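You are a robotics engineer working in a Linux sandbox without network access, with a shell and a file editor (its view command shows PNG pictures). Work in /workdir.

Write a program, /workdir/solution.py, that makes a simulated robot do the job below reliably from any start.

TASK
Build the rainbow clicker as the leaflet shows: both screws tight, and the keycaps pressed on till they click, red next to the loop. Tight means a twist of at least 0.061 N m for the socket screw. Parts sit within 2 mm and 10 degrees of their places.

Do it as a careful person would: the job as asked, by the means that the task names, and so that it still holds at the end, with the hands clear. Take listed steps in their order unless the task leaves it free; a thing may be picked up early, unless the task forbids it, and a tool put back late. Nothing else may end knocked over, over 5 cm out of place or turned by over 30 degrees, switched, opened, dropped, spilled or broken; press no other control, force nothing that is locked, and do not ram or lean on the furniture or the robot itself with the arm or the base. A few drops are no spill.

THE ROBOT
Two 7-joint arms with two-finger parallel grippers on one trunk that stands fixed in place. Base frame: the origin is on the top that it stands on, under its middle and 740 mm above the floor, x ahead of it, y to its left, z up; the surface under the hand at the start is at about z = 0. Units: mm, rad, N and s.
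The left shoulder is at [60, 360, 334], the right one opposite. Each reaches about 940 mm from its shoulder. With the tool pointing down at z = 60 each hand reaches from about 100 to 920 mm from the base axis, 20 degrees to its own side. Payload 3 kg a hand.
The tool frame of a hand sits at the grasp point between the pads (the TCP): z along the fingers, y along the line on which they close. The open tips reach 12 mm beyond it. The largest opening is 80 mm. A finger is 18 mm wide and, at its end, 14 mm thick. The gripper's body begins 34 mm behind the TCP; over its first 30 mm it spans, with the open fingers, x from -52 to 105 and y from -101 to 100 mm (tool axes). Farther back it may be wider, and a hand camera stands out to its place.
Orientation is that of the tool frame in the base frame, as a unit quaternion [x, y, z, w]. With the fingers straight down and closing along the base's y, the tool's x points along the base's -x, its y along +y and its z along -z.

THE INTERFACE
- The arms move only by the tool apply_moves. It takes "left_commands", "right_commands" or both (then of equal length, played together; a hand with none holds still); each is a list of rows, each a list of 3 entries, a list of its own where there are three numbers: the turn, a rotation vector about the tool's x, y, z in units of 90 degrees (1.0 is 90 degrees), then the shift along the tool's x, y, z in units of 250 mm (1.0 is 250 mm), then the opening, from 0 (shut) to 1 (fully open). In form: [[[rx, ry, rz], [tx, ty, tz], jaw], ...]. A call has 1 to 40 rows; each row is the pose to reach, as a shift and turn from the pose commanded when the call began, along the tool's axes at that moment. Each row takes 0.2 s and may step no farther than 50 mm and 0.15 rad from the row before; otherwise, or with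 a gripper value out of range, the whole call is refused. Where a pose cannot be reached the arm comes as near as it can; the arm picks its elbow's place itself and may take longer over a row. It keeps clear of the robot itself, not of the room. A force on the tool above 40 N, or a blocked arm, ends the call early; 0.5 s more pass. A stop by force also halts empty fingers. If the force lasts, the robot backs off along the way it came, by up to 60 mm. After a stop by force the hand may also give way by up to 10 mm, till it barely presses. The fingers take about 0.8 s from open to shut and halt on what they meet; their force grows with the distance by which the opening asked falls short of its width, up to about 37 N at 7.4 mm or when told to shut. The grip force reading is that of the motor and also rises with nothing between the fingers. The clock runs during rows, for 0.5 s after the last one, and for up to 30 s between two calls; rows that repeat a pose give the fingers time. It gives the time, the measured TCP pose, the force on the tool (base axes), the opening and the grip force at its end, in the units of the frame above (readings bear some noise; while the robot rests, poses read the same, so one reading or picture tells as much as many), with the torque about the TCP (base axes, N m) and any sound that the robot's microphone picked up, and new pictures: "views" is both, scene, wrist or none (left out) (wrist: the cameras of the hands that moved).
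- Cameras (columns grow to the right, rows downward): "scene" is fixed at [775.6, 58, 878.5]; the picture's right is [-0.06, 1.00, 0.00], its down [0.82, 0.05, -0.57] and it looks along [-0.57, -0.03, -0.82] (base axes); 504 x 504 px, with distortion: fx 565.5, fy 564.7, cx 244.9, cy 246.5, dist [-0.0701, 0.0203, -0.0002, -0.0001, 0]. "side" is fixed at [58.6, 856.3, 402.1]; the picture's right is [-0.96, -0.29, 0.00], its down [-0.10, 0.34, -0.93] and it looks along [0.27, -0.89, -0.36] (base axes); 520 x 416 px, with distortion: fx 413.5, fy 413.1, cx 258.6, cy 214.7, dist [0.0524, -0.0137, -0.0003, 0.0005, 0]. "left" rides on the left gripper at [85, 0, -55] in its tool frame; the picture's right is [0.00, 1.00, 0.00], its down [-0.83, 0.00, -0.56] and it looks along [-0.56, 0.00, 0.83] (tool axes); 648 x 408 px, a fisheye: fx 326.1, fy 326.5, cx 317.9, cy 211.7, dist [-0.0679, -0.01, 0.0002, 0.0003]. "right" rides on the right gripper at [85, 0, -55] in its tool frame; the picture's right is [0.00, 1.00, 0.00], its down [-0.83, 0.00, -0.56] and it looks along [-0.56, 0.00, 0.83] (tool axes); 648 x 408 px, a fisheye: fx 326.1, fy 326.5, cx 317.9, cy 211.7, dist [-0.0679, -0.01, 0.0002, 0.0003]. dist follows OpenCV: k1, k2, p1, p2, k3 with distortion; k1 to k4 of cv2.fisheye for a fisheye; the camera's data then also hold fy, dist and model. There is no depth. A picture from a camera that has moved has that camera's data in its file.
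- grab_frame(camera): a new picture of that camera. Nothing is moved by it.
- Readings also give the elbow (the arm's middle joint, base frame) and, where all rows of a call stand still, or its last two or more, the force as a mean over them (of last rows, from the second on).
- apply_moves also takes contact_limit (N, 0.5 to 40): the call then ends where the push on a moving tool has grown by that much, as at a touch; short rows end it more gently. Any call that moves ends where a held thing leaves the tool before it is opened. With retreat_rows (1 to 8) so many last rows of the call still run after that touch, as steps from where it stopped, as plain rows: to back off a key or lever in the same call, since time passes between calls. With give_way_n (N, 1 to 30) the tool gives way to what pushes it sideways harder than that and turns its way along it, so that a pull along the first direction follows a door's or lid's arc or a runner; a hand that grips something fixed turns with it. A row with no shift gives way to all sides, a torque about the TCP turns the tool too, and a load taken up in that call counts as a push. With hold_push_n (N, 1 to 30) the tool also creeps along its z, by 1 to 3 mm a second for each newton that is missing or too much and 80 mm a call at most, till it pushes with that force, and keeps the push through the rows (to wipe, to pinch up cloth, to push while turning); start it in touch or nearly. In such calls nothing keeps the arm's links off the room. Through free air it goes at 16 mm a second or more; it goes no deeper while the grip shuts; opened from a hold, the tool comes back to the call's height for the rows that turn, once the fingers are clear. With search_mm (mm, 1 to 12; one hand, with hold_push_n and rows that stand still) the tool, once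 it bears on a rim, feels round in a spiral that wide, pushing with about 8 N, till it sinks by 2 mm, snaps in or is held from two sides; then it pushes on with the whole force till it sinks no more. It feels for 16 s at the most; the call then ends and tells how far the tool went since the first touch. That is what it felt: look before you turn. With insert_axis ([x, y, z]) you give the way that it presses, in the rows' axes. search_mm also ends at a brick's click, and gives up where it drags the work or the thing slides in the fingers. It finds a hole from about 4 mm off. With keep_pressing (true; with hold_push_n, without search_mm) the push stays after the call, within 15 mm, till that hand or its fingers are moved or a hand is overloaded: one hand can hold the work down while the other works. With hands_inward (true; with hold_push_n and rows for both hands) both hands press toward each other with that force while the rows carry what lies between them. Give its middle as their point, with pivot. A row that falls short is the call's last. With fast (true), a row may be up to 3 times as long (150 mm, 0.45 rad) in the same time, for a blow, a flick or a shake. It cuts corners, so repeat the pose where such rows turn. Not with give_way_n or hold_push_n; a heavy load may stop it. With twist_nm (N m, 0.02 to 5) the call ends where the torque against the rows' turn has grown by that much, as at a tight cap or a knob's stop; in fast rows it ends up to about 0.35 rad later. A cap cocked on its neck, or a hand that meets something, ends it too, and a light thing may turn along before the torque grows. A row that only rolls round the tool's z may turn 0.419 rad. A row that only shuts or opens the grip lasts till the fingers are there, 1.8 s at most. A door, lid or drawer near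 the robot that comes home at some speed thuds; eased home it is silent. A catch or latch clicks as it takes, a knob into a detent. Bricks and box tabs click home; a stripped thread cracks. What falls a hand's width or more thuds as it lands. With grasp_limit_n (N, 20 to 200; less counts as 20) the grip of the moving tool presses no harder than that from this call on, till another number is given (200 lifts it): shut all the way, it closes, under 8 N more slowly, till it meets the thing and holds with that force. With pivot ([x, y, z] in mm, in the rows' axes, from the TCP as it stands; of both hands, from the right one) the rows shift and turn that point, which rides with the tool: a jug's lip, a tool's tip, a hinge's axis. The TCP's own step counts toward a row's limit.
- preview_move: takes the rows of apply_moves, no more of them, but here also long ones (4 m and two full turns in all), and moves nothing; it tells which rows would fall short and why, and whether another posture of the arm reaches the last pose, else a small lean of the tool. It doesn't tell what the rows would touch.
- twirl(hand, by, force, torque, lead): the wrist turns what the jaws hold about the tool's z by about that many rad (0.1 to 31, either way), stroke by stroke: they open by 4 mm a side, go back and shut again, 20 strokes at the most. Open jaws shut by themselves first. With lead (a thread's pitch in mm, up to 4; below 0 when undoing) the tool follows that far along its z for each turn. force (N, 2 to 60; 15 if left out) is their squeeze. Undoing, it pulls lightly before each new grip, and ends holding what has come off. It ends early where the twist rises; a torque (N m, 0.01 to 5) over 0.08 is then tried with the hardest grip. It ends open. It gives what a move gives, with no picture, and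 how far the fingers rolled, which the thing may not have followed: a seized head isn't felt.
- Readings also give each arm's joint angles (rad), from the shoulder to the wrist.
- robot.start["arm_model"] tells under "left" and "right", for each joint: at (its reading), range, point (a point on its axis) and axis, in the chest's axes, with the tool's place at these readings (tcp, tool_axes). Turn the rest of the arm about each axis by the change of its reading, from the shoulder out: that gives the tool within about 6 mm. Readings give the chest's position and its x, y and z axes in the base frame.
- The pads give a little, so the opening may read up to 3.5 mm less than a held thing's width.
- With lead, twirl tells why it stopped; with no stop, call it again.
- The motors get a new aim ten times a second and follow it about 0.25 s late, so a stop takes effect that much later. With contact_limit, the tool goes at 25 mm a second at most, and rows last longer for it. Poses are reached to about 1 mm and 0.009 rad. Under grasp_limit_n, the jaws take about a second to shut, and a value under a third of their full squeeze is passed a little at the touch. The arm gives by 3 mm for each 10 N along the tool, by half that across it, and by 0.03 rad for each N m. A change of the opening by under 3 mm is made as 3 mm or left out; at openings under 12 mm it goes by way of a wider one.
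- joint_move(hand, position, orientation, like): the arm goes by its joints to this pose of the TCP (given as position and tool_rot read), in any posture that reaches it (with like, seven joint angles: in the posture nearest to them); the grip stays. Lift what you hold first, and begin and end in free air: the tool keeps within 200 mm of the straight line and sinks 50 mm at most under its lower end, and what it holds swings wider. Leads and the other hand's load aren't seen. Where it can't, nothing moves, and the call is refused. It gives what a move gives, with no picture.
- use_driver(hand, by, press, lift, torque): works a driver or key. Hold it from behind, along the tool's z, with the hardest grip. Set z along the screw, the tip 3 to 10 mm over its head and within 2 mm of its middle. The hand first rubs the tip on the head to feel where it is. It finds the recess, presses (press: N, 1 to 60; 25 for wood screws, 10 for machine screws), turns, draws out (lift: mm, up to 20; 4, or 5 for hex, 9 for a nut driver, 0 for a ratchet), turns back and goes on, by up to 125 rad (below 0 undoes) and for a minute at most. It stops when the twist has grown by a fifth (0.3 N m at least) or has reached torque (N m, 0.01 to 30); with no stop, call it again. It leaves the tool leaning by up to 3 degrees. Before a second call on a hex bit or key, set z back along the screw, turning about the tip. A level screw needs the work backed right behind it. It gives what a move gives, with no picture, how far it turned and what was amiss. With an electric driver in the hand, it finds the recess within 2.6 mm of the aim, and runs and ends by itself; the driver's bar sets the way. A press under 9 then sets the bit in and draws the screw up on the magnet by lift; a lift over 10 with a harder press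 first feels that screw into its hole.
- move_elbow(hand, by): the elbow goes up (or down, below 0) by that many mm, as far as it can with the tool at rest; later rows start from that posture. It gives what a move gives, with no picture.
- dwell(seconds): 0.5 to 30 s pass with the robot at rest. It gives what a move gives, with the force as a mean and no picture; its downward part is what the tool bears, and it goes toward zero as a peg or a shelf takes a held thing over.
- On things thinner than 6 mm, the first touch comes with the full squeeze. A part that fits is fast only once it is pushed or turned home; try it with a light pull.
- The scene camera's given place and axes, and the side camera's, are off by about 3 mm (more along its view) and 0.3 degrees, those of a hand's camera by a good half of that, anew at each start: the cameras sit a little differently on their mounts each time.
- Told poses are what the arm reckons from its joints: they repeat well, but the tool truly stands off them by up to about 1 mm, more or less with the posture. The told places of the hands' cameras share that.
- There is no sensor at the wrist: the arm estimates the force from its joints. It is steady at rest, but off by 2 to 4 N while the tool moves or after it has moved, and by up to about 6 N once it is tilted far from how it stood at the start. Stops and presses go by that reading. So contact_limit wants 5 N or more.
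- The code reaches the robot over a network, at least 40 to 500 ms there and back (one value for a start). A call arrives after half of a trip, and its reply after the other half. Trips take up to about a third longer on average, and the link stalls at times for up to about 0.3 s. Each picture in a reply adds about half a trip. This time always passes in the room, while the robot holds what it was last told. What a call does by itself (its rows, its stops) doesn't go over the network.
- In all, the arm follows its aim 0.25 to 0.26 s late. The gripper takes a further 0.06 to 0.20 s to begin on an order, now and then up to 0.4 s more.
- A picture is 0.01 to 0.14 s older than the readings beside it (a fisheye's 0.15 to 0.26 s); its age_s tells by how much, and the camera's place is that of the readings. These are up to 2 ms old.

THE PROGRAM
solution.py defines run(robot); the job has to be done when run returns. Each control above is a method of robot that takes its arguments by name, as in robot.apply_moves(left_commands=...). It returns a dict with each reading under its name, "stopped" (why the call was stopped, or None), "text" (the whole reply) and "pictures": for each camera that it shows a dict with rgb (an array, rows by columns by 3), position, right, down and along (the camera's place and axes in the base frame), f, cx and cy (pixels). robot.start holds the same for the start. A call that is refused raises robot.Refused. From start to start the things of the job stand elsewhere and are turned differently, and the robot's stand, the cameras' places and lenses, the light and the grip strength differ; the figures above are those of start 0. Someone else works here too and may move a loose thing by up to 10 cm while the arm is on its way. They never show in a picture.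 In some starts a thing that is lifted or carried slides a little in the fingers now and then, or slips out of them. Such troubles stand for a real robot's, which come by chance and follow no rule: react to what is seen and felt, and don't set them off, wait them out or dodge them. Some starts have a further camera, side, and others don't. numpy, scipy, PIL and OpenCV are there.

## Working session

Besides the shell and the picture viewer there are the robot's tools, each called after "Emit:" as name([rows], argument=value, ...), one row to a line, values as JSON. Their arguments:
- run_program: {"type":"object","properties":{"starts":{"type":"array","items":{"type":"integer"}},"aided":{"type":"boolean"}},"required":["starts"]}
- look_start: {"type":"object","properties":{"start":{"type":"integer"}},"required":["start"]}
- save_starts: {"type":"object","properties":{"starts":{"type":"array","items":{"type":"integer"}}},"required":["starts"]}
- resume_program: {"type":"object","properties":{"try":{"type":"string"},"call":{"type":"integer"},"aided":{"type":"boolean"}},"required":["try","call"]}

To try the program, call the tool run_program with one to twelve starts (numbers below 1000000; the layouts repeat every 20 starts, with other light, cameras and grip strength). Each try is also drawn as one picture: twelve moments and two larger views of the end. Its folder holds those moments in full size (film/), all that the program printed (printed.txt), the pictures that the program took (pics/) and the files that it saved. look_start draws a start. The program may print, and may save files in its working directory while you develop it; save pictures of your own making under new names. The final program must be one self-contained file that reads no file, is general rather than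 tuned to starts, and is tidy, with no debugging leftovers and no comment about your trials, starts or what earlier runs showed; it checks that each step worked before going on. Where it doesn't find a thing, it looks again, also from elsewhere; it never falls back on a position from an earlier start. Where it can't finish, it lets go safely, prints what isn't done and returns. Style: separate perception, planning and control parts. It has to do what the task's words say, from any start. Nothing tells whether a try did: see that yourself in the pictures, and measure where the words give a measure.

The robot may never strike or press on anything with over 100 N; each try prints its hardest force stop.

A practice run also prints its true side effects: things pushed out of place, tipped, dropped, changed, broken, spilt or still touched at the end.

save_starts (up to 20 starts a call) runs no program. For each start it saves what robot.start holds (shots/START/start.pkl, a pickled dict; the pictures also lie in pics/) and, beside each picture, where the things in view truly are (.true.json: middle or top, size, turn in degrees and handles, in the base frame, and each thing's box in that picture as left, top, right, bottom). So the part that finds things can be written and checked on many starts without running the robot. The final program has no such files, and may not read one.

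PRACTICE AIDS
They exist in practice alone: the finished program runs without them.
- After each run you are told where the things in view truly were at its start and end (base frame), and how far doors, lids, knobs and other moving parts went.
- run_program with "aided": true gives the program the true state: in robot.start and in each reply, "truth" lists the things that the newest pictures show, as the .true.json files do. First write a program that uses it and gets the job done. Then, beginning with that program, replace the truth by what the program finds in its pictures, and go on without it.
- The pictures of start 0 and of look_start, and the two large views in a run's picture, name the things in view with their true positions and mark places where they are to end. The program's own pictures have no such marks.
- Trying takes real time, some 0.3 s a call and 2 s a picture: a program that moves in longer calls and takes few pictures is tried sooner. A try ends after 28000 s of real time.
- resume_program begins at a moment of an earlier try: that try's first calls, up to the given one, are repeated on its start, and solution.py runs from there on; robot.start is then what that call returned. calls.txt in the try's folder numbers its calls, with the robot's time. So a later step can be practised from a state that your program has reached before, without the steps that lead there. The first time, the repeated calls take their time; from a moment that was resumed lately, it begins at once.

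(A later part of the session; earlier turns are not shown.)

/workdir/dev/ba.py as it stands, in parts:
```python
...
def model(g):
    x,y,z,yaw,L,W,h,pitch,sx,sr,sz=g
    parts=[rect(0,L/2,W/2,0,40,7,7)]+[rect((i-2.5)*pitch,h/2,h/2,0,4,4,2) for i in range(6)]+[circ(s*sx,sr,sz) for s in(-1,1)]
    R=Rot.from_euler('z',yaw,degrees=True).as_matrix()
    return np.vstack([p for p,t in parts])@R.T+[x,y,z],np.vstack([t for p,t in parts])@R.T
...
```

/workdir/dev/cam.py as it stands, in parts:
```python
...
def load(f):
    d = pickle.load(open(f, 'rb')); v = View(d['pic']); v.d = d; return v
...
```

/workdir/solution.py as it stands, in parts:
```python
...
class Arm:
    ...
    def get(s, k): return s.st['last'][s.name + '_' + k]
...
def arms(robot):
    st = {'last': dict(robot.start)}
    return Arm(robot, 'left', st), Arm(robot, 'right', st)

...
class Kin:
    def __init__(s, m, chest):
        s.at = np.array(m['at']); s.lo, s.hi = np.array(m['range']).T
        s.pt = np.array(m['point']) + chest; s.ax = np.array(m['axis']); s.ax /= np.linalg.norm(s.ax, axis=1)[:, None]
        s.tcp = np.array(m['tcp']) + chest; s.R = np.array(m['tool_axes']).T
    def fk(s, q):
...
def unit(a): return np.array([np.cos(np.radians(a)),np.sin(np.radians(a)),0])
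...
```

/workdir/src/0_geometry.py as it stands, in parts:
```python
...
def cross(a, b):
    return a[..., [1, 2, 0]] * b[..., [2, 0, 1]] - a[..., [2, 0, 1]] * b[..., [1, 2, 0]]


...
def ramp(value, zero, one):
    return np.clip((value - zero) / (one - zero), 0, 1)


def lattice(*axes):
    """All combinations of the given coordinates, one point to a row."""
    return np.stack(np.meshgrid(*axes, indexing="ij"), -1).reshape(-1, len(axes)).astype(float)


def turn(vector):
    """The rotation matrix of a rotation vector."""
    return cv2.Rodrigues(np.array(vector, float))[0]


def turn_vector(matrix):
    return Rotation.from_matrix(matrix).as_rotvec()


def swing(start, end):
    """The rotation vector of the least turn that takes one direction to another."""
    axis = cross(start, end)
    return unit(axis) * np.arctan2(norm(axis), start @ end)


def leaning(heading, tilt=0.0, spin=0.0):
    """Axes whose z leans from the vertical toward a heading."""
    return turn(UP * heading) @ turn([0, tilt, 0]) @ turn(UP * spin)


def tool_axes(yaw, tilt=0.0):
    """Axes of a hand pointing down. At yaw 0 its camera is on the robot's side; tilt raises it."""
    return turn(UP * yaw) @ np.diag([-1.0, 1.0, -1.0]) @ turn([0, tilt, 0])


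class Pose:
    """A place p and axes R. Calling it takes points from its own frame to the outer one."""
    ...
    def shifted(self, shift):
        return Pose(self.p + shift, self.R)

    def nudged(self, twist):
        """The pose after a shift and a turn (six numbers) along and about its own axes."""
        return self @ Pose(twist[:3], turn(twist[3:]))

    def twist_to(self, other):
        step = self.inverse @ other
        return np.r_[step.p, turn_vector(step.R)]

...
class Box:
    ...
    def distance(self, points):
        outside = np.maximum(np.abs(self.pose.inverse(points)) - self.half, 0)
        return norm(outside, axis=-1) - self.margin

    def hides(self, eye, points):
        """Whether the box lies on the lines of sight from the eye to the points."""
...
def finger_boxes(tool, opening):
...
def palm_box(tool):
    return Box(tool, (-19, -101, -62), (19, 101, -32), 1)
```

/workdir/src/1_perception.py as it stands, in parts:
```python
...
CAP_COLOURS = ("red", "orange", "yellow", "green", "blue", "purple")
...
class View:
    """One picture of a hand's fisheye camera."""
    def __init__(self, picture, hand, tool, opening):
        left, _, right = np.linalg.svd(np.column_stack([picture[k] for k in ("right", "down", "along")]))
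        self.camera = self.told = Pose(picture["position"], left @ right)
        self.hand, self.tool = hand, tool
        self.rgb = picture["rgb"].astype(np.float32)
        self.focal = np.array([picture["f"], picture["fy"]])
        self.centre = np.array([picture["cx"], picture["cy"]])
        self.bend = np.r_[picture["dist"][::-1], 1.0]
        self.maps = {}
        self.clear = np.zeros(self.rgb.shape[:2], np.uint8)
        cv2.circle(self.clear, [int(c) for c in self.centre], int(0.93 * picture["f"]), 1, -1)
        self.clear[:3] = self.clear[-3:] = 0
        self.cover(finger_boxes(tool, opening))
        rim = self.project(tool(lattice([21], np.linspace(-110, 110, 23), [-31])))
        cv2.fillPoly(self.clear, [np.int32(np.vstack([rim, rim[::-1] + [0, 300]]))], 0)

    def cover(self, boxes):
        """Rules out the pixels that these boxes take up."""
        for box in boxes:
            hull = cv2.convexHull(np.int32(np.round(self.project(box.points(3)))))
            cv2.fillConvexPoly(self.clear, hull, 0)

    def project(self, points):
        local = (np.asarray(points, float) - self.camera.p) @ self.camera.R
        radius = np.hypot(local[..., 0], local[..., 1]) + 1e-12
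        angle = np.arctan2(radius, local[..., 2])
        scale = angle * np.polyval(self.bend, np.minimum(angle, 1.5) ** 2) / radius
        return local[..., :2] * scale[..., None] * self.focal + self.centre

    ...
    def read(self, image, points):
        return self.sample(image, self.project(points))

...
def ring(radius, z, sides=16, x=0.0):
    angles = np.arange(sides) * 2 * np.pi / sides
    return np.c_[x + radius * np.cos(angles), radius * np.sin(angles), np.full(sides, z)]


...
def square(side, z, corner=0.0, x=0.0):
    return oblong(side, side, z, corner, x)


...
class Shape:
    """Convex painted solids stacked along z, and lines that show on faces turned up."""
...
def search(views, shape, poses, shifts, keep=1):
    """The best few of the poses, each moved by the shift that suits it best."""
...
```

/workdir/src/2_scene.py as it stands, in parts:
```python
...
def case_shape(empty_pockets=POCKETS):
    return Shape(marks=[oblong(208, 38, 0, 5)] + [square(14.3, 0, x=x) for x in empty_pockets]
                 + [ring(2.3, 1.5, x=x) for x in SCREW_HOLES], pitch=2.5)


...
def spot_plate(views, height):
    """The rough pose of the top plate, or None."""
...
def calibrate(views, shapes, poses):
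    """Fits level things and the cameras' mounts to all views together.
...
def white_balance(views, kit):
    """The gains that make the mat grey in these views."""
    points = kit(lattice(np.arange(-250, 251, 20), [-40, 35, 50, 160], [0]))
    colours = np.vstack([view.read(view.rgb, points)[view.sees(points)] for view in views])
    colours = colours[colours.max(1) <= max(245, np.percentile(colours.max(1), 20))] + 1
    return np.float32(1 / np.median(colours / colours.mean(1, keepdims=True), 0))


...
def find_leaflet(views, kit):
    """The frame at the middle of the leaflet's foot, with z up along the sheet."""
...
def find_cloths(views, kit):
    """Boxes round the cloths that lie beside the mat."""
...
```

View /workdir/pics/a.png

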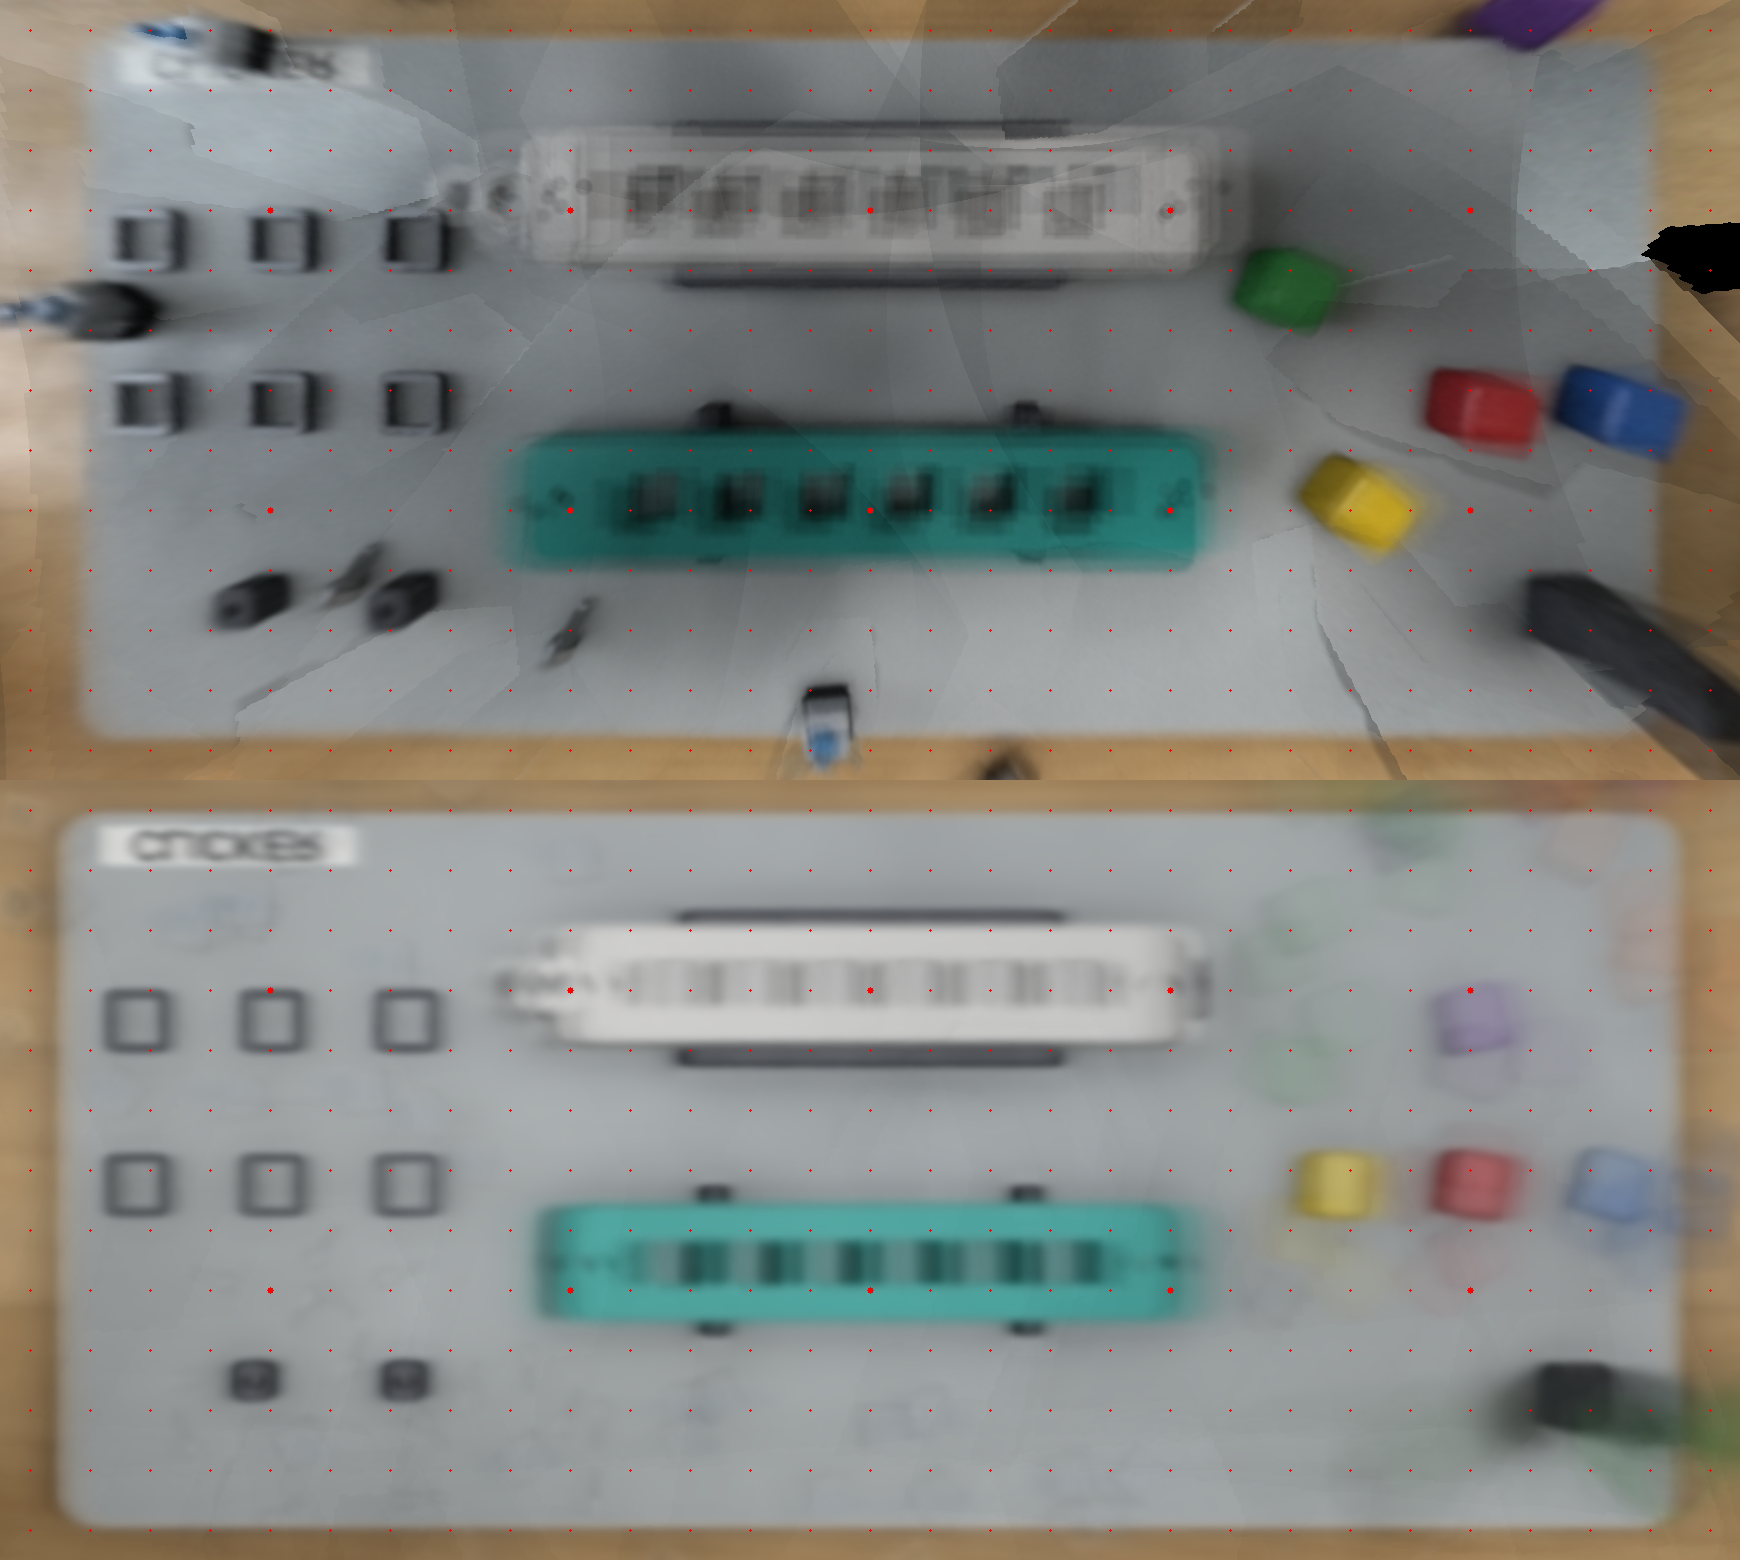

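```bash
cd /workdir; cat > src/3_parts.py <<'E'
# ======================================================================================
# Perception: the loose parts
# ======================================================================================

class Kind:
    """What all parts of one sort share.

    `anchor` is the height of the middle of the paint by which the part is spotted, `waist` that of
    the place where it is gripped, and `widths` are the least and most that a grip on it reads.
    """

    def __init__(self, name, shape, paint, anchor, waist, widths, faces=4):
        self.name, self.shape, self.paint = name, shape, paint
        self.anchor, self.waist, self.widths, self.faces = UP * anchor, UP * waist, widths, faces
        self.corners = np.vstack([corners for _, corners in shape.solids])

    def boxes(self, pose, margin=0.0):
        return [Box(pose, corners.min(0), corners.max(0), margin) for _, corners in self.shape.solids]


SWITCH = Kind("switch", Shape([
    ("black", square(14, 0), square(14, 5)),
    ("black", square(15.6, 5), square(15.6, 6)),
    ("grey", square(13.8, 6), square(13.8, 9.6), square(11.6, 11.6)),
    ("stem", square(7, 11.6), square(7, 14.6)),
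    ("stem", ring(2, 14.6, 8), ring(2, 18.6, 8))], pitch=1.2), "stem", 14.5, 8.0, (11.5, 21.0))
SCREW = Kind("screw", Shape([
    ("steel", ring(2.3, 0), ring(2.3, 12)),
    ("steel", ring(4.2, 12), ring(4.2, 17))], pitch=1.0), "steel", 10.0, 14.5, (3.0, 9.5), faces=0)
CAPS = [Kind(f"{colour} keycap", Shape([(colour, square(22, 0, 3), square(20.5, 12, 3), square(19, 13, 2.5))]),
             colour, 6.5, 7.0, (11.0, 29.0)) for colour in CAP_COLOURS]
TOP_PLATE = Kind("top plate", PLATE, "teal", -3.0, -3.0, (35.5, 39.0), faces=2)
DRIVER = Kind("screwdriver", Shape([
    ("steel", ring(2.3, 0), ring(2.3, 45)),
    ("green", ring(13.5, 45, 6), ring(13.5, 105, 6))], pitch=2.5), "green", 75.0, 85.0, (21.0, 28.0), faces=6)


class Part:
    """A part on the table, in a hand or built in."""

    def __init__(self, kind, pose):
        self.kind, self.pose = kind, pose
        self.held = None
        self.built_in = False
        self.measured = False

    @property
    def place(self):
        return self.pose(self.kind.anchor)


def triangulate(views, points):
    """The point nearest to the lines of sight from each view to its point."""
    matrix, pull = 1e-3 * np.eye(3), 1e-3 * np.mean(points, 0)
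    for view, point in zip(views, points):
        ray = unit(point - view.camera.p)
        across = np.eye(3) - np.outer(ray, ray)
        matrix, pull = matrix + across, pull + across @ point
    return np.linalg.solve(matrix, pull)


E
cat > src/4_planning.py <<'E'
# ======================================================================================
# Planning: the model of the room
# ======================================================================================

BASE = Pose()
SWITCH_FRAMES = lattice([-155, -200, -245], [10, 65], [0])
SCREW_STANDS = lattice([-155, -205], [130], [0])
DRIVER_STAND = np.array([235.0, 135.0, 0.0])
SIDE = {"left": 1, "right": -1}
OTHER = {"left": "right", "right": "left"}


class Boxes:
    """Several boxes, laid out for quick distance checks."""

    def __init__(self, boxes):
        self.p, self.R = np.array([b.pose.p for b in boxes]), np.array([b.pose.R for b in boxes])
        self.half, self.margin = np.array([b.half for b in boxes]), np.array([b.margin for b in boxes])

    def distances(self, points):
        local = np.einsum("nmi,mij->nmj", points[:, None] - self.p, self.R)
        return norm(np.maximum(np.abs(local) - self.half, 0), axis=2) - self.margin

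    def gap(self, body, frame, most=20.0):
        """The least room between these boxes and those of a body in a frame; below 0 if they overlap."""
        centres = frame(body.p)
        near = self.distances(centres) - (norm(body.half, axis=1) + body.margin)[:, None] < most
        theirs, mine = np.nonzero(near)
        if not len(mine):
            return most
        pairs = [(centres[theirs], frame.R @ body.R[theirs], body.half[theirs]),
                 (self.p[mine], self.R[mine], self.half[mine])]
        nearest = [centres[theirs]]
        for p, R, half in pairs[::-1] * 2:
            local = np.clip(np.einsum("ni,nij->nj", nearest[-1] - p, R), -half, half)
            nearest.append(p + np.einsum("nij,nj->ni", R, local))
        first, second = (R.transpose(0, 2, 1) for _, R, _ in pairs)
        axes = unit(np.hstack([first, second, (nearest[-1] - nearest[-2])[:, None],
                               cross(first[:, :, None], second[:, None]).reshape(-1, 9, 3)]) + 1e-7)
        apart = np.abs(np.einsum("nki,ni->nk", axes, pairs[0][0] - pairs[1][0]))
        for _, R, half in pairs:
            apart -= (np.abs(axes @ R) * half[:, None]).sum(2)
        return min(most, (apart.max(1) - body.margin[theirs] - self.margin[mine]).min())


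class World:
    """What is known to stand where."""

    def __init__(self, kit, case, leaflet, cloths):
        self.kit, self.case, self.parts = kit, case, []
        self.table = kit.p[2] - MAT_THICKNESS
        self.floors = [Box(BASE, (-2000, -2000, -500), (2000, 2000, self.table)),
                       Box(kit, (-270, -60, -20), (270, 180, 0))]
        self.floors += [Box(BASE, (-104, 262 * side, -20), (155, 458 * side, 0)) for side in (-1, 1)]
        self.scenery = cloths + [Box(leaflet, (0, -LEAFLET_WIDTH / 2, 0),
                                     (150, LEAFLET_WIDTH / 2, LEAFLET_HEIGHT), 6)]
        self.robot = [Box(BASE, (-22, -22, -20), (22, 22, 25), 32), Box(BASE, (-120, -25, 40), (68, 25, 107), 6),
                      Box(Pose(UP * 107, leaning(np.pi, 17 * DEG)), (0, 0, 0), (0, 0, 700), 26)]
        for side in (-1, 1):
            self.robot += [Box(BASE, (60, 360 * side, 0), (60, 360 * side, 340), 68),
                           Box(BASE, (-95, 265 * side, 0), (60, 455 * side, 40))]
        self.fixtures = ([Box(kit, at - (11, 11, 0), at + (11, 11, 4), 0.5) for at in SWITCH_FRAMES]
                         + [Box(kit, at - (7, 7, 0), at + (7, 7, 12), 0.5) for at in SCREW_STANDS]
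                         + [Box(kit, (x - 4, 65, 0), (x + 4, 115, 9), 0.5) for x in (-52, 52)]
                         + [Box(kit, (-64, -25, 0), (64, 25, 9), 0.5), Box(kit, (-120, -10, 0), (120, 10, 16)),
                            Box(kit, DRIVER_STAND - (11, 11, 0), DRIVER_STAND + (11, 11, 36), 1)])

    def floor(self, points):
        """The height of the table, mat or base plate at some places."""
        below = np.asarray(points, float) * [1, 1, 0] + UP * (self.table - 1)
        return np.max([np.where(box.distance(below) > 0, self.table, box.pose.p[2] + box.half[2])
                       for box in self.floors], 0)

    def obstacles(self, but=()):
        boxes = self.scenery + self.robot + self.fixtures + [Box(self.case, (-104, -19, -16), (104, 19, 0), 0.5)]
        for part in self.parts:
            if part.held is None and part not in but:
                boxes += part.kind.boxes(part.pose, 1 if part.measured else 4)
        return boxes

    def hidden(self, eye, points, boxes=None):
        return np.any([box.hides(eye, points) for box in boxes or self.scenery + self.robot], 0)


# ======================================================================================
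# Planning: arms and routes
# ======================================================================================

class Chain:
    """The joints of one arm."""

    def __init__(self, model, chest):
        self.zero = np.array(model["at"])
        self.low, self.high = np.array(model["range"]).T
        self.points, self.axes = chest(model["point"]), unit(model["axis"] @ chest.R.T)
        self.tool = chest @ Pose(model["tcp"], turn(turn_vector(np.transpose(model["tool_axes"]))))

    def forward(self, joints):
        """The tool's pose, and a point and the direction of each joint's axis."""
        R, p, points, axes = np.eye(3), np.zeros(3), [], []
        for point, axis, angle in zip(self.points, self.axes, joints - self.zero):
            points.append(R @ point + p)
            axes.append(R @ axis)
            R = R @ turn(axis * angle)
            p = points[-1] - R @ point
        return Pose(p, R) @ self.tool, np.array(points), np.array(axes)

    def spare(self, joints):
        """How far the joint that is nearest to a limit stands from it."""
        return np.minimum(joints - self.low, self.high - joints).min()

    def solve(self, target, joints, steps=8, easing=0):
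        """Joints near the given ones that reach the target, or None.

        In the first `easing` steps the elbow also moves to keep joints off their limits.
        """
        for step in range(steps):
            tool, points, axes = self.forward(joints)
            error = np.r_[(target.p - tool.p) / 300, cv2.Rodrigues(target.R @ tool.R.T)[0][:, 0]]
            if step >= easing and norm(error) < 2e-3:
                return joints
            jacobian = np.vstack([cross(axes, tool.p - points).T / 300, axes.T])
            inverse = jacobian.T @ np.linalg.inv(jacobian @ jacobian.T + 1e-3 * np.eye(6))
            change = inverse @ error
            if step < easing:
                wish = ramp(joints - self.low, 0.5, 0) - ramp(self.high - joints, 0.5, 0)
                wish[2] -= 0.3 * joints[2]
                change += 0.4 * (wish - inverse @ (jacobian @ wish))
            joints = np.clip(joints + change / max(1, norm(change) / 0.6), self.low, self.high)
        return None

    def follow(self, poses, joints):
        """The joints along a run of close poses, or None if one of them comes to a limit."""
        track, least = [], min(0.06, self.spare(joints) - 0.02)
        for pose in poses:
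            reached = self.solve(pose, joints)
            if reached is None or self.spare(reached) < least or np.abs(reached - joints).max() > 0.6:
                return None
            track.append(joints := reached)
        return track

    def postures(self, target):
        """Ways to reach a pose: with the wrist behind the hand and, near the shoulder, beyond it."""
        out = target([0, 0, -207]) - self.points[0]
        if norm(out) > 805:
            return
        aim = np.arctan2(out[1], out[0]) * np.sign(self.axes[0, 2])
        wrists = [(0.0, 0.6)] + ([(2.5, -0.3), (-2.5, -0.3)] if norm(out[:2]) < 320 else [])
        for roll, bend in wrists:
            seed = np.array([aim, 0.2, 0.0, 2.5, roll, bend, -0.8])
            tool, _, axes = self.forward(seed)
            spin = turn_vector(target.R @ tool.R.T @ turn(swing(target.R[:, 2], tool.R[:, 2])))
            seed[6] += spin @ target.R[:, 2] * (axes[6] @ tool.R[:, 2])
            joints = self.solve(target, seed, steps=24, easing=16)
            if joints is not None and self.spare(joints) > 0.08:
                yield joints

    def balls(self, joints):
        """Centres and radii of balls that cover the arm from the hand to the shoulder."""
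        tool, points, _ = self.forward(joints)
        centres = np.vstack([tool([[0, 0, -135], [0, 0, -205]]), np.linspace(points[4], points[3], 6),
                             np.linspace(points[2], points[1], 4)])
        return centres, np.r_[55, 60, 65, [75] * 9]


def hand_body(opening, load=None):
    """The boxes of a hand, and of the part that it holds, in the tool's frame."""
    camera = Pose(CAMERA_PLACE, turn([0, -34 * DEG, 0]))
    return Boxes(finger_boxes(BASE, opening) + (load.kind.boxes(load.held) if load else []) + [
        palm_box(BASE), Box(BASE, (-32, -101, -110), (32, 101, -60), 1),
        Box(BASE, (-52, -25, -79), (-27, 25, -41), 0.5), Box(BASE, (20, -12, -100), (88, 12, -68), 1),
        Box(camera, (-8, -14, -25), (19.5, 14, -3), 1)])


def between(start, end, long_way=False, reach=45.0, twist=0.14):
    """Close poses from one tool pose up to another. The long way turns round the other way."""
    leans = [swing(-UP, pose.R[:, 2]) for pose in (start, end)]
    first, last = (turn(-lean) @ pose.R for lean, pose in zip(leans, (start, end)))
    yaw = Pose(R=last @ first.T).yaw
    yaw -= long_way * np.copysign(2 * np.pi, yaw)
    count = int(max(norm(end.p - start.p) / reach, (abs(yaw) + norm(leans[1] - leans[0])) / twist)) + 1
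    return [Pose(start.p + (end.p - start.p) * share,
                 turn(leans[0] + (leans[1] - leans[0]) * share) @ turn(UP * yaw * share) @ first)
            for share in np.arange(1, count + 1) / count]


def raised(pose, height):
    return pose.shifted(UP * max(0.0, height - pose.p[2]))


def parking(hand):
    return Pose([380, 540 * SIDE[hand], 430], tool_axes(0))


class Option:
    """One way to do something: a hand goes to the first of the poses, then on through the others."""

    def __init__(self, cost, hand, poses, opening=None):
        self.cost, self.hand, self.poses, self.opening = cost, hand, poses, opening


class Route:
    """Legs of close poses; with a posture, the arm then goes by its joints to `onward`."""

    def __init__(self, legs, onward=None, posture=None):
        self.legs, self.onward, self.posture = legs, onward, posture


class Planner:
    """Finds ways for one arm through the world while the other is parked."""

    def __init__(self, chains, world):
        self.chains, self.world = chains, world
        self.parked = {}
        for hand, chain in chains.items():
            centres, radii = chain.balls(next(chain.postures(parking(hand))))
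            self.parked[hand] = [Box(BASE, c, c, r) for c, r in zip(centres, radii)]
            self.parked[hand].append(Box(parking(hand), (-52, -101, -110), (113, 101, 12), 10))

    def room(self, hand, but=()):
        return Boxes(self.world.floors + self.world.obstacles(but) + self.parked[OTHER[hand]])

    def track(self, hand, poses, joints, room):
        """The last joints of a run of close poses, if the arm's links get through it freely."""
        chain = self.chains[hand]
        track = chain.follow(poses, joints)
        for joints in track or ():
            centres, radii = chain.balls(joints)
            if (room.distances(centres[:7]).min(1) < radii[:7]).any():
                return None
        return None if track is None else joints

    @staticmethod
    def onward(poses):
        return [poses[0]] + [p for a, b in zip(poses, poses[1:]) for p in between(a, b, twist=0.3)]

    def postures(self, hand, poses):
        """The postures from which an arm can go through the poses."""
        room = self.room(hand)
        for joints in self.chains[hand].postures(poses[0]):
            if self.track(hand, self.onward(poses), joints, room) is not None:
                yield joints

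    def reaches(self, hand, poses):
        return next(self.postures(hand, poses), None) is not None

    def detours(self, hand, start, goal):
        """Corners of ways from the start to the goal, lowest first."""
        yield []
        lowest = max(start.p[2], goal.p[2])
        heights = [lowest + 1] + [h for h in (100, 160, 240, 340, 430) if h > lowest + 20]
        for height in heights:
            yield [raised(start, height), raised(goal, height)]
        for height in [h for h in heights if h > 150]:
            ends = [raised(pose @ Pose([0, 0, -40]), height) for pose in (start, goal)]
            for axes in (goal.R, start.R, tool_axes(0)):
                yield [ends[0], Pose([400, 100 * SIDE[hand], height], axes), ends[1]]

    def routes(self, option, start, joints, body):
        """Free routes to an option's first pose that keep the arm's kind of posture."""
        hand, goal = option.hand, option.poses[0]
        room = self.room(hand)
        leeway = [room.gap(body, pose) - 0.5 for pose in (start, goal)]

        def free(pose):
            needed = min(10, *(gap + 0.1 * norm(pose.p - end.p) for gap, end in zip(leeway, (start, goal))))
            return room.gap(body, pose, 10) >= needed

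        for corners, long_way in itertools.product(self.detours(hand, start, goal), (False, True)):
            stops = [start, *corners, goal]
            spans = [(a, b, long_way and index == max(0, len(stops) - 3))
                     for index, (a, b) in enumerate(zip(stops, stops[1:]))]
            path = [pose for span in spans for pose in between(*span, twist=0.3)]
            last = self.track(hand, path + self.onward(option.poses), joints, room)
            if last is not None and all(free(pose) for span in spans for pose in between(*span, reach=15)):
                yield Route([between(*span) for span in spans])

    def changes(self, option, start, joints, body):
        """Routes that rise into free air and take up another posture above the option's first pose."""
        hand, goal = option.hand, option.poses[0]
        room = self.room(hand)

        def ascent(pose, joints):
            for back in (0, 80, 160):
                corner = pose @ Pose([0, 0, -back])
                legs = [between(pose, corner), between(corner, raised(corner, 300))]
                path = legs[0] + legs[1]
                last = self.track(hand, path, joints, room)
                if last is not None and all(room.gap(body, p) > min(2, room.gap(body, pose) - 0.5) for p in path):
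                    return legs, last
            return None, None

        rise, _ = ascent(start, joints)
        for posture in self.postures(hand, option.poses) if rise else ():
            legs, above = ascent(goal, posture)
            if legs:
                yield Route(rise, legs[-1][-1], above)

    def looks(self, point, opening, but=(), sides=(-1, 1)):
        """Options for seeing a point from close by, from two sides."""
        obstacles = self.world.obstacles(but)
        room, body = Boxes(self.world.floors + obstacles), hand_body(opening)
        for yaw, tilt, far in lattice(np.arange(0, 360, 30) * DEG, np.array([15, 30, 45]) * DEG, [1, 1.4, 2]):
            axes = tool_axes(yaw, tilt)
            poses = [Pose(point - axes @ (CAMERA_PLACE + far * np.array([-70, 50 * side, 110])), axes)
                     for side in sides]
            if min(room.gap(body, pose) for pose in poses) > 12:
                blind = sum(self.world.hidden(pose(CAMERA_PLACE), point) for pose in poses)
                cost = 100 * blind + 40 * (far - 1) + 10 * tilt
                yield from (Option(cost, hand, poses, opening) for hand in HANDS)


E
cat > src/6_control.py <<'E'
# ======================================================================================
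# Control
# ======================================================================================

class Setback(Exception):
    """A step did not work out; it may when tried anew."""


class Arm:
    """Commands to one arm, and its newest readings."""

    def __init__(self, robot, hand):
        self.robot, self.hand, self.reply = robot, hand, robot.start
        self.opening = min(80.0, self.width)
        self.load = None
        self.mount, self.gains = np.zeros(6), np.ones(3, np.float32)

    def reading(self, name):
        return np.array(self.reply[f"{self.hand}_{name}"], float)

    @property
    def pose(self):
        return Pose(self.reading("position"), Rotation.from_quat(self.reading("tool_rot")).as_matrix())

    @property
    def joints(self):
        return self.reading("joint angles")

    @property
    def width(self):
        return float(self.reading("grip_width"))

    @property
    def lift(self):
        """The upward force on the tool."""
        return self.reading("contact_force")[2]

    def play(self, steps, **options):
        """Sends rows: poses in the frame of the pose that was last commanded."""
        rows = [[(turn_vector(step.R) / (90 * DEG)).tolist(), (step.p / 250).tolist(), self.opening / 80]
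                for step in steps]
        self.reply = self.robot.apply_moves(**{f"{self.hand}_commands": rows}, **options)
        return self.reply["stopped"]

    def run(self, poses, **options):
        """Goes through close poses in free air."""
        origin = self.pose
        for first in range(0, len(poses), 40):
            batch = poses[first:first + 40]
            stopped = self.play([origin.inverse @ pose for pose in batch], **options)
            if stopped:
                raise Setback(f"the {self.hand} arm was stopped: {stopped}")
            origin = batch[-1]
        miss = self.pose.twist_to(origin)
        if norm(miss[:3]) > 8 or norm(miss[3:]) > 0.08:
            raise Setback(f"the {self.hand} arm fell short")

    def follow(self, legs):
        """Goes along legs, resting at the corners; an empty hand turns twice as fast."""
        poses = []
        for leg in legs:
            brisk = self.load is None and norm(leg[-1].p - leg[0].p) < 25 * len(leg)
            poses += poses[-1:] + (leg[::-2][::-1] if brisk else leg)
        self.run(poses, fast=self.load is None)

    def move(self, target, reach=45.0):
        self.run(between(self.pose, target, reach=reach))

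    def settle(self, target, tolerance=0.3, reach=45.0):
        """Goes to a pose and takes out what friction leaves of the error."""
        self.move(target, reach)
        for _ in range(4):
            miss = self.pose.twist_to(target)
            if np.abs(miss[:3]).max() <= tolerance and np.abs(miss[3:]).max() < 0.012:
                break
            self.play([BASE.nudged(0.7 * miss)])

    def change_posture(self, target, posture):
        try:
            self.reply = self.robot.joint_move(hand=self.hand, position=target.p.tolist(), like=posture.tolist(),
                                               orientation=Rotation.from_matrix(target.R).as_quat().tolist())
        except self.robot.Refused:
            return False
        if self.reply["stopped"]:
            raise Setback(f"the {self.hand} arm was stopped: {self.reply['stopped']}")
        return True

    def can_pass(self, poses):
        """Asks the robot whether its own joints and links let the tool through these poses."""
        origin = self.pose.inverse
        steps = [origin @ pose for pose in poses[::-(len(poses) // 20 + 1)][::-1]]
        rows = [[(turn_vector(s.R) / (90 * DEG)).tolist(), (s.p / 250).tolist(), self.opening / 80] for s in steps]
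        try:
            reply = self.robot.preview_move(**{f"{self.hand}_commands": rows})
        except self.robot.Refused:
            return False
        return f"{self.hand} hand would fall short" not in reply

    def grip(self, opening):
        self.opening = opening
        self.play([BASE])

    def look(self):
        self.play([BASE], views="wrist")
        return self.corrected(View(self.reply["pictures"][self.hand], self.hand, self.pose, self.width))

    def corrected(self, view):
        view.correct(self.mount, self.gains)
        return view


class Pilot:
    """Takes the arms to where the planner's options begin, one arm at a time."""

    def __init__(self, arms, planner, active):
        self.arms, self.planner, self.active = arms, planner, active

    def effort(self, option):
        arm = self.arms[option.hand]
        twist = norm(arm.pose.twist_to(option.poses[0])[3:])
        return option.cost + 2 * twist + (12 if self.active not in (None, option.hand) else 0)

    def take(self, options, what):
        """Goes to the first pose of the best option that can be reached, and gives that option."""
        options = [option for option in options if self.arms[OTHER[option.hand]].load is None]
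        ranked = sorted(itertools.product(options, (False, True)), key=lambda o: self.effort(o[0]) + 20 * o[1])
        hopeless = set()
        for option, anew in ranked:
            if option in hopeless or not self.planner.reaches(option.hand, option.poses):
                hopeless.add(option)
            elif (not anew or self.change_posture(option)) and self.travel(option):
                return option
        raise Setback(f"found no way to {what}")

    def plans(self, finder, option):
        arm = self.arms[option.hand]
        body = hand_body(arm.width if arm.load else option.opening or arm.opening, arm.load)
        for route in itertools.islice(finder(option, arm.pose, arm.joints, body), 3):
            if self.active == OTHER[option.hand]:
                self.park()
            yield route

    def travel(self, option):
        arm = self.arms[option.hand]
        for route in self.plans(self.planner.routes, option):
            if arm.can_pass(sum(route.legs, []) + self.planner.onward(option.poses)):
                self.active = option.hand
                if arm.load is None:
                    arm.opening = option.opening or arm.opening
                arm.follow(route.legs)
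                return True
        return False

    def change_posture(self, option):
        arm = self.arms[option.hand]
        for route in self.plans(self.planner.changes, option):
            self.active = option.hand
            if norm(arm.pose.p - route.legs[-1][-1].p) > 10:
                arm.follow(route.legs)
            if arm.change_posture(route.onward, route.posture):
                return True
        return False

    def park(self):
        """Takes the arm that is out back to its side, in its usual posture."""
        if self.active:
            arm, target = self.arms[self.active], parking(self.active)
            self.take([Option(0, arm.hand, [target])], "park")
            usual = next(self.planner.chains[arm.hand].postures(target))
            if np.abs(arm.joints - usual).max() > 0.3:
                arm.change_posture(target, usual)
            self.active = None


E
python - <<'E'
import re
s=open('/workdir/src/1_perception.py').read()
a=s.index('        self.camera = self.told = Pose');b=s.index('    def cover(self')
s=s[:a]+'''        self.told = Pose(picture["position"], left @ right)
        self.picture, self.hand, self.tool, self.opening = picture, hand, tool, opening
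        self.focal = np.array([picture["f"], picture["fy"]])
        self.centre = np.array([picture["cx"], picture["cy"]])
        self.bend = np.r_[picture["dist"][::-1], 1.0]
        self.correct(np.zeros(6), np.ones(3))

    def correct(self, mount, gains):
        """Starts afresh from the picture, with the camera's true mount and its white balance."""
        for name in ("smooth", "hsv", "backdrop", "edges"):
            vars(self).pop(name, None)
        self.camera = self.told.nudged(mount)
        self.rgb = np.float32(self.picture["rgb"] * gains)
        self.maps = {}
        self.clear = np.zeros(self.rgb.shape[:2], np.uint8)
        cv2.circle(self.clear, [int(c) for c in self.centre], int(0.95 * self.focal[0]), 1, -1)
        self.clear[:3] = self.clear[-3:] = 0
        self.cover(finger_boxes(self.tool, self.opening))
        rim = self.project(self.tool(lattice([21], np.linspace(-110, 110, 23), [-31])))
        cv2.fillPoly(self.clear, [np.int32(np.vstack([rim, rim[::-1] + [0, 300]]))], 0)

'''+s[b:]
open('/workdir/src/1_perception.py','w').write(s)
E
cat > src/7_job.py <<'E'
# ======================================================================================
# The job
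# ======================================================================================

# Camera places (for the left hand) and tilts from which the whole table is seen.
SURVEY = [(400, 400, 380, 34), (270, 300, 370, 42), (270, 150, 370, 48), (400, 110, 380, 32)]


class Job:
    def __init__(self, robot):
        self.arms = {hand: Arm(robot, hand) for hand in HANDS}
        chest = Pose(robot.start["chest position"], turn(turn_vector(np.transpose(robot.start["chest axes"]))))
        self.chains = {hand: Chain(robot.start["arm_model"][hand], chest) for hand in HANDS}
        self.world = self.planner = self.pilot = None

    # ---- Getting to know the table

    @staticmethod
    def survey_poses(hand):
        for x, y, z, tilt in SURVEY:
            axes = tool_axes(0, tilt * DEG)
            yield Pose([x, y * SIDE[hand], z] - axes @ CAMERA_PLACE, axes)

    def first_survey(self):
        for arm in self.arms.values():
            above = raised(arm.pose, 345)
            arm.follow([between(arm.pose, above), between(above, parking(arm.hand))])
        views = []
        for hand in ("left", "right"):
            for pose in self.survey_poses(hand):
                self.arms[hand].move(pose)
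                views.append(self.arms[hand].look())
            if hand == "left":
                self.arms[hand].move(parking(hand))
        return views

    def fit_kit(self, views, plate, case):
        """Measures the kit and the cameras, and builds the model of the room from that."""
        (plate, case), mounts = calibrate(views, [PLATE, case_shape()], [plate, case])
        kit = Pose([*case.p[:2], (case.p[2] - CASE_HEIGHT + plate.p[2] - PLATE_REST[2]) / 2], leaning(case.yaw))
        for hand, arm in self.arms.items():
            own = [view for view in views if view.hand == hand]
            arm.mount, arm.gains = mounts[hand], arm.gains * white_balance(own, kit)
            for view in own:
                arm.corrected(view)
        return kit, plate, case

    def learn_table(self):
        views = self.first_survey()
        plate = spot_plate(views, 18)
        plate = search(views, PLATE, [plate], lattice(*[np.arange(-4, 5)] * 2, np.arange(-8, 9, 2)))[0]
        kit, plate, case = self.fit_kit(views, plate, plate @ Pose(UP * CASE_HEIGHT - PLATE_REST))
        scenery = find_leaflet(views, kit), find_cloths(views, kit)
        self.furnish(World(kit, case, *scenery), plate, "right")
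        close = []
        for hand in ("right", "left"):
            for yaw, tilt in ((0, 0), (-80, 10), (0, 40), (90, 0), (170, 10)):
                try:
                    self.pilot.take(self.planner.overviews(hand, -SIDE[hand] * yaw * DEG, tilt * DEG), "see the kit")
                    close.append(self.arms[hand].look())
                except Setback:
                    continue
        kit, plate, case = self.fit_kit(views + close, plate, case)
        self.furnish(World(kit, case, *scenery), plate, self.pilot.active)
        return views + close

    def furnish(self, world, plate, active):
        world.parts = [Part(TOP_PLATE, plate), Part(DRIVER, world.kit @ Pose(DRIVER_STAND))]
        self.world, self.planner = world, Planner(self.chains, world)
        self.pilot = Pilot(self.arms, self.planner, active)


E
cat >> src/4_planning.py <<'E'
E
python - <<'E'
s=open('/workdir/src/4_planning.py').read().rstrip('\n')+'''

    def overviews(self, hand, yaw, tilt):
        """Options for seeing the case and the top plate together."""
        room, body = self.room(hand), hand_body(80)
        for aside, far, along in lattice([0, -0.3, 0.3], [180, 220, 270], [0, -60, 60]):
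            axes = tool_axes(yaw + aside, tilt)
            pose = Pose(self.world.kit([along, 45, 16]) - axes @ (CAMERA_PLACE + far * unit([-1.0, 0, 2])), axes)
            if room.gap(body, pose) > 15:
                yield Option(30 * abs(aside) + 0.2 * far + 0.1 * abs(along), hand, [pose], 80.0)


'''
open('/workdir/src/4_planning.py','w').write(s)
E
cat > dev/hooks.py <<'E'
# ---- practice hooks
import pickle, time, sys, traceback
np.set_printoptions(precision=2, suppress=True, linewidth=200)
_log = open('log.txt', 'w'); _S = dict(t=0., n=0, truth=None, t0=time.time(), job=None)
def log(*a): print(f"{_S['t']:6.1f}", *[round(float(x), 2) if isinstance(x, (float, np.floating)) else x for x in a], file=_log, flush=True)
def P(p): return f"{p.p.round(2)} y{p.yaw/DEG:.1f} t{p.tilt/DEG:.1f}" if p else None
def hook(cls, name):
    def deco(f):
        g = getattr(cls, name) if cls else globals()[name]
        w = lambda *a, **k: f(g, *a, **k)
        setattr(cls, name, w) if cls else globals().__setitem__(name, w)
    return deco
@hook(Arm, 'play')
def _(f, s, *a, **k):
    r = f(s, *a, **k); _S['t'] = s.reply['time_s']
    if r or s.reply.get('heard'): log('   STOP' if r else '   HEARD', s.hand, r, s.reply.get('heard'), s.reading('contact_force'), s.width)
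    return r
@hook(Arm, 'look')
def _(f, s):
    v = f(s); v.n = _S['n']; _S['n'] += 1; v.truth = _S['truth'] = s.reply.get('truth'); w = _S['job'].world
    pickle.dump(dict(pic=v.picture, hand=s.hand, p=s.pose.p, R=s.pose.R, width=s.width, mount=s.mount, gains=s.gains, truth=v.truth, t=_S['t'],
                     kit=w and (w.kit.p, w.kit.R), case=w and (w.case.p, w.case.R), q=s.joints, held=s.load and (s.load.kind.name, s.load.held.p, s.load.held.R)), open(f'v{v.n:03d}.pkl', 'wb'))
    return v
@hook(Arm, 'can_pass')
def _(f, s, poses):
    g = s.robot.preview_move; box = []
    class Spy:
        Refused = s.robot.Refused
        def preview_move(_, **k):
            try: box.append(g(**k))
            except Exception as e: box.append(dict(text=repr(e))); raise
            return box[-1]
    real = s.robot; s.robot = Spy()
    try: r = f(s, poses)
    finally: s.robot = real
    if not r: log('   preview no', s.hand, P(poses[-1]), box[-1]['text'][:330].replace('\n', ' '))
    return r
@hook(Arm, 'change_posture')
def _(f, s, target, q):
    q0 = s.joints; r = f(s, target, q); _S['t'] = s.reply['time_s']; log('   posture', s.hand, r, q0, q, s.joints); return r
@hook(Pilot, 'take')
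def _(f, s, options, what):
    t = time.process_time(); o = f(s, options, what)
    log('  take', what, o.hand, f'c{o.cost:.0f}', P(o.poses[-1]), s.arms[o.hand].joints, f'cpu{time.process_time()-t:.1f}'); return o
@hook(Job, '__init__')
def _(f, s, robot): f(s, robot); _S['job'] = s
E
cat > dev/x_inspect.py <<'E'
@hook(Arm, 'follow')
def _(f, s, legs):
    tr = _S['job'].chains[s.hand].follow(sum(legs, []), s.joints); f(s, legs)
    if tr: log('     dq', s.joints - tr[-1])
def run(robot):
    job = Job(robot); views = job.learn_table(); W = job.world
    log('kit', P(W.kit), {h: a.mount for h, a in job.arms.items()})
    T = []
    for v in views:
        for t in v.truth:
            if t['name'] in ('key switch', 'keycap', 'socket screw') and all(norm(np.subtract(t['centre'], u['centre'])) > 8 for u in T): T.append(t)
    T.sort(key=lambda t: -t['centre'][1])
    parts = [Part({'key switch': SWITCH, 'keycap': CAPS[0], 'socket screw': SCREW}[t['name']], Pose(t['centre'] - 8 * UP)) for t in T]
    W.parts += parts; out = []
    for t, p in zip(T, parts):
        try:
            o = job.pilot.take(job.planner.looks(np.array(t['centre']), 40., [p]), t['name']); a = job.arms[o.hand]
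            v = a.look(); a.move(o.poses[1]); w = a.look(); out.append((t, v.n, w.n))
        except Setback as e: log('SETBACK', e)
    pickle.dump(out, open('pairs.pkl', 'wb')); job.pilot.park(); log('real', time.time() - _S['t0'])
E
cat > build.sh <<'E'
#!/bin/bash
# usage: build.sh [extra dev files]
cd /workdir; cat src/*.py "$@" > solution.py; python -m py_compile solution.py && wc -l solution.py
E
chmod +x build.sh; ./build.sh dev/hooks.py dev/x_inspect.py; df -h /workdir | tail -1
```

```text
1273 solution.py
/dev/vda        252G  1.8G   80G   3% /
```

Emit:
run_program(starts=[16], aided=true)

```text
start 16: the program crashed; ended at 164 s after 174 calls; force stops 0; side effects: none; picture: runs/014_start16/film.png
truly, at the start (base frame, mm): key switch middle [224.0, 315.0, 13.0], turned -134.0 degrees; key switch middle [308.0, 365.0, 5.0], turned 163.0 degrees; key switch middle [169.0, 320.0, 2.0], turned -23.0 degrees; key switch middle [424.0, 27.0, 13.0], turned -125.0 degrees; key switch middle [485.0, 145.0, 5.0], turned -25.0 degrees; key switch middle [296.0, 194.0, 13.0], turned 135.0 degrees; top plate middle [346.0, 48.0, 15.0], turned -89.0 degrees; keycap middle [323.0, -153.0, 10.0], turned -79.0 degrees; keycap middle [230.0, -209.0, 10.0], turned 171.0 degrees; keycap middle [322.0, -108.0, 10.0], turned -86.0 degrees; keycap middle [203.0, -138.0, 10.0], turned -165.0 degrees; keycap middle [334.0, -193.0, 10.0], turned -153.0 degrees; keycap middle [268.0, -153.0, 10.0], turned -100.0 degrees; socket screw middle [381.0, 271.0, 7.0], turned -59.0 degrees; socket screw middle [357.0, 226.0, 7.0], turned -106.0 degrees; hex screwdriver middle [393.0, -187.0, 56.0], turned -89.0 degrees
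truly, at the end (base frame, mm): key switch middle [224.0, 315.0, 13.0], turned -134.0 degrees; key switch middle [308.0, 365.0, 5.0], turned 163.0 degrees; key switch middle [169.0, 320.0, 2.0], turned -23.0 degrees; key switch middle [424.0, 27.0, 13.0], turned -125.0 degrees; key switch middle [461.0, 73.0, 5.0], turned -28.0 degrees; key switch middle [296.0, 194.0, 13.0], turned 135.0 degrees; top plate middle [346.0, 48.0, 15.0], turned -89.0 degrees; keycap middle [323.0, -153.0, 10.0], turned -79.0 degrees; keycap middle [230.0, -209.0, 10.0], turned 171.0 degrees; keycap middle [322.0, -108.0, 10.0], turned -86.0 degrees; keycap middle [203.0, -138.0, 10.0], turned -165.0 degrees; keycap middle [334.0, -193.0, 10.0], turned -153.0 degrees; keycap middle [268.0, -153.0, 10.0], turned -100.0 degrees; socket screw middle [381.0, 271.0, 7.0], turned -59.0 degrees; socket screw middle [357.0, 226.0, 7.0], turned -106.0 degrees; hex screwdriver middle [393.0, -187.0, 56.0], turned -89.0 degrees
Traceback (most recent call last):
  File "solution.py", line 1273, in run
    pickle.dump(out, open('pairs.pkl', 'wb')); job.pilot.park(); log('real', time.time() - _S['t0'])
                                               ~~~~~~~~~~~~~~^^
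  File "solution.py", line 1129, in park
    self.take([Option(0, arm.hand, [target])], "park")
    ~~~~~~~~~^^^^^^^^^^^^^^^^^^^^^^^^^^^^^^^^^^^^^^^^^
  File "solution.py", line 1217, in <lambda>
    w = lambda *a, **k: f(g, *a, **k)
                        ~^^^^^^^^^^^^
  File "solution.py", line 1250, in _
    t = time.process_time(); o = f(s, options, what)
                                 ~^^^^^^^^^^^^^^^^^^
  File "solution.py", line 1094, in take
    raise Setback(f"found no way to {what}")
<run_path>.Setback: found no way to park
```

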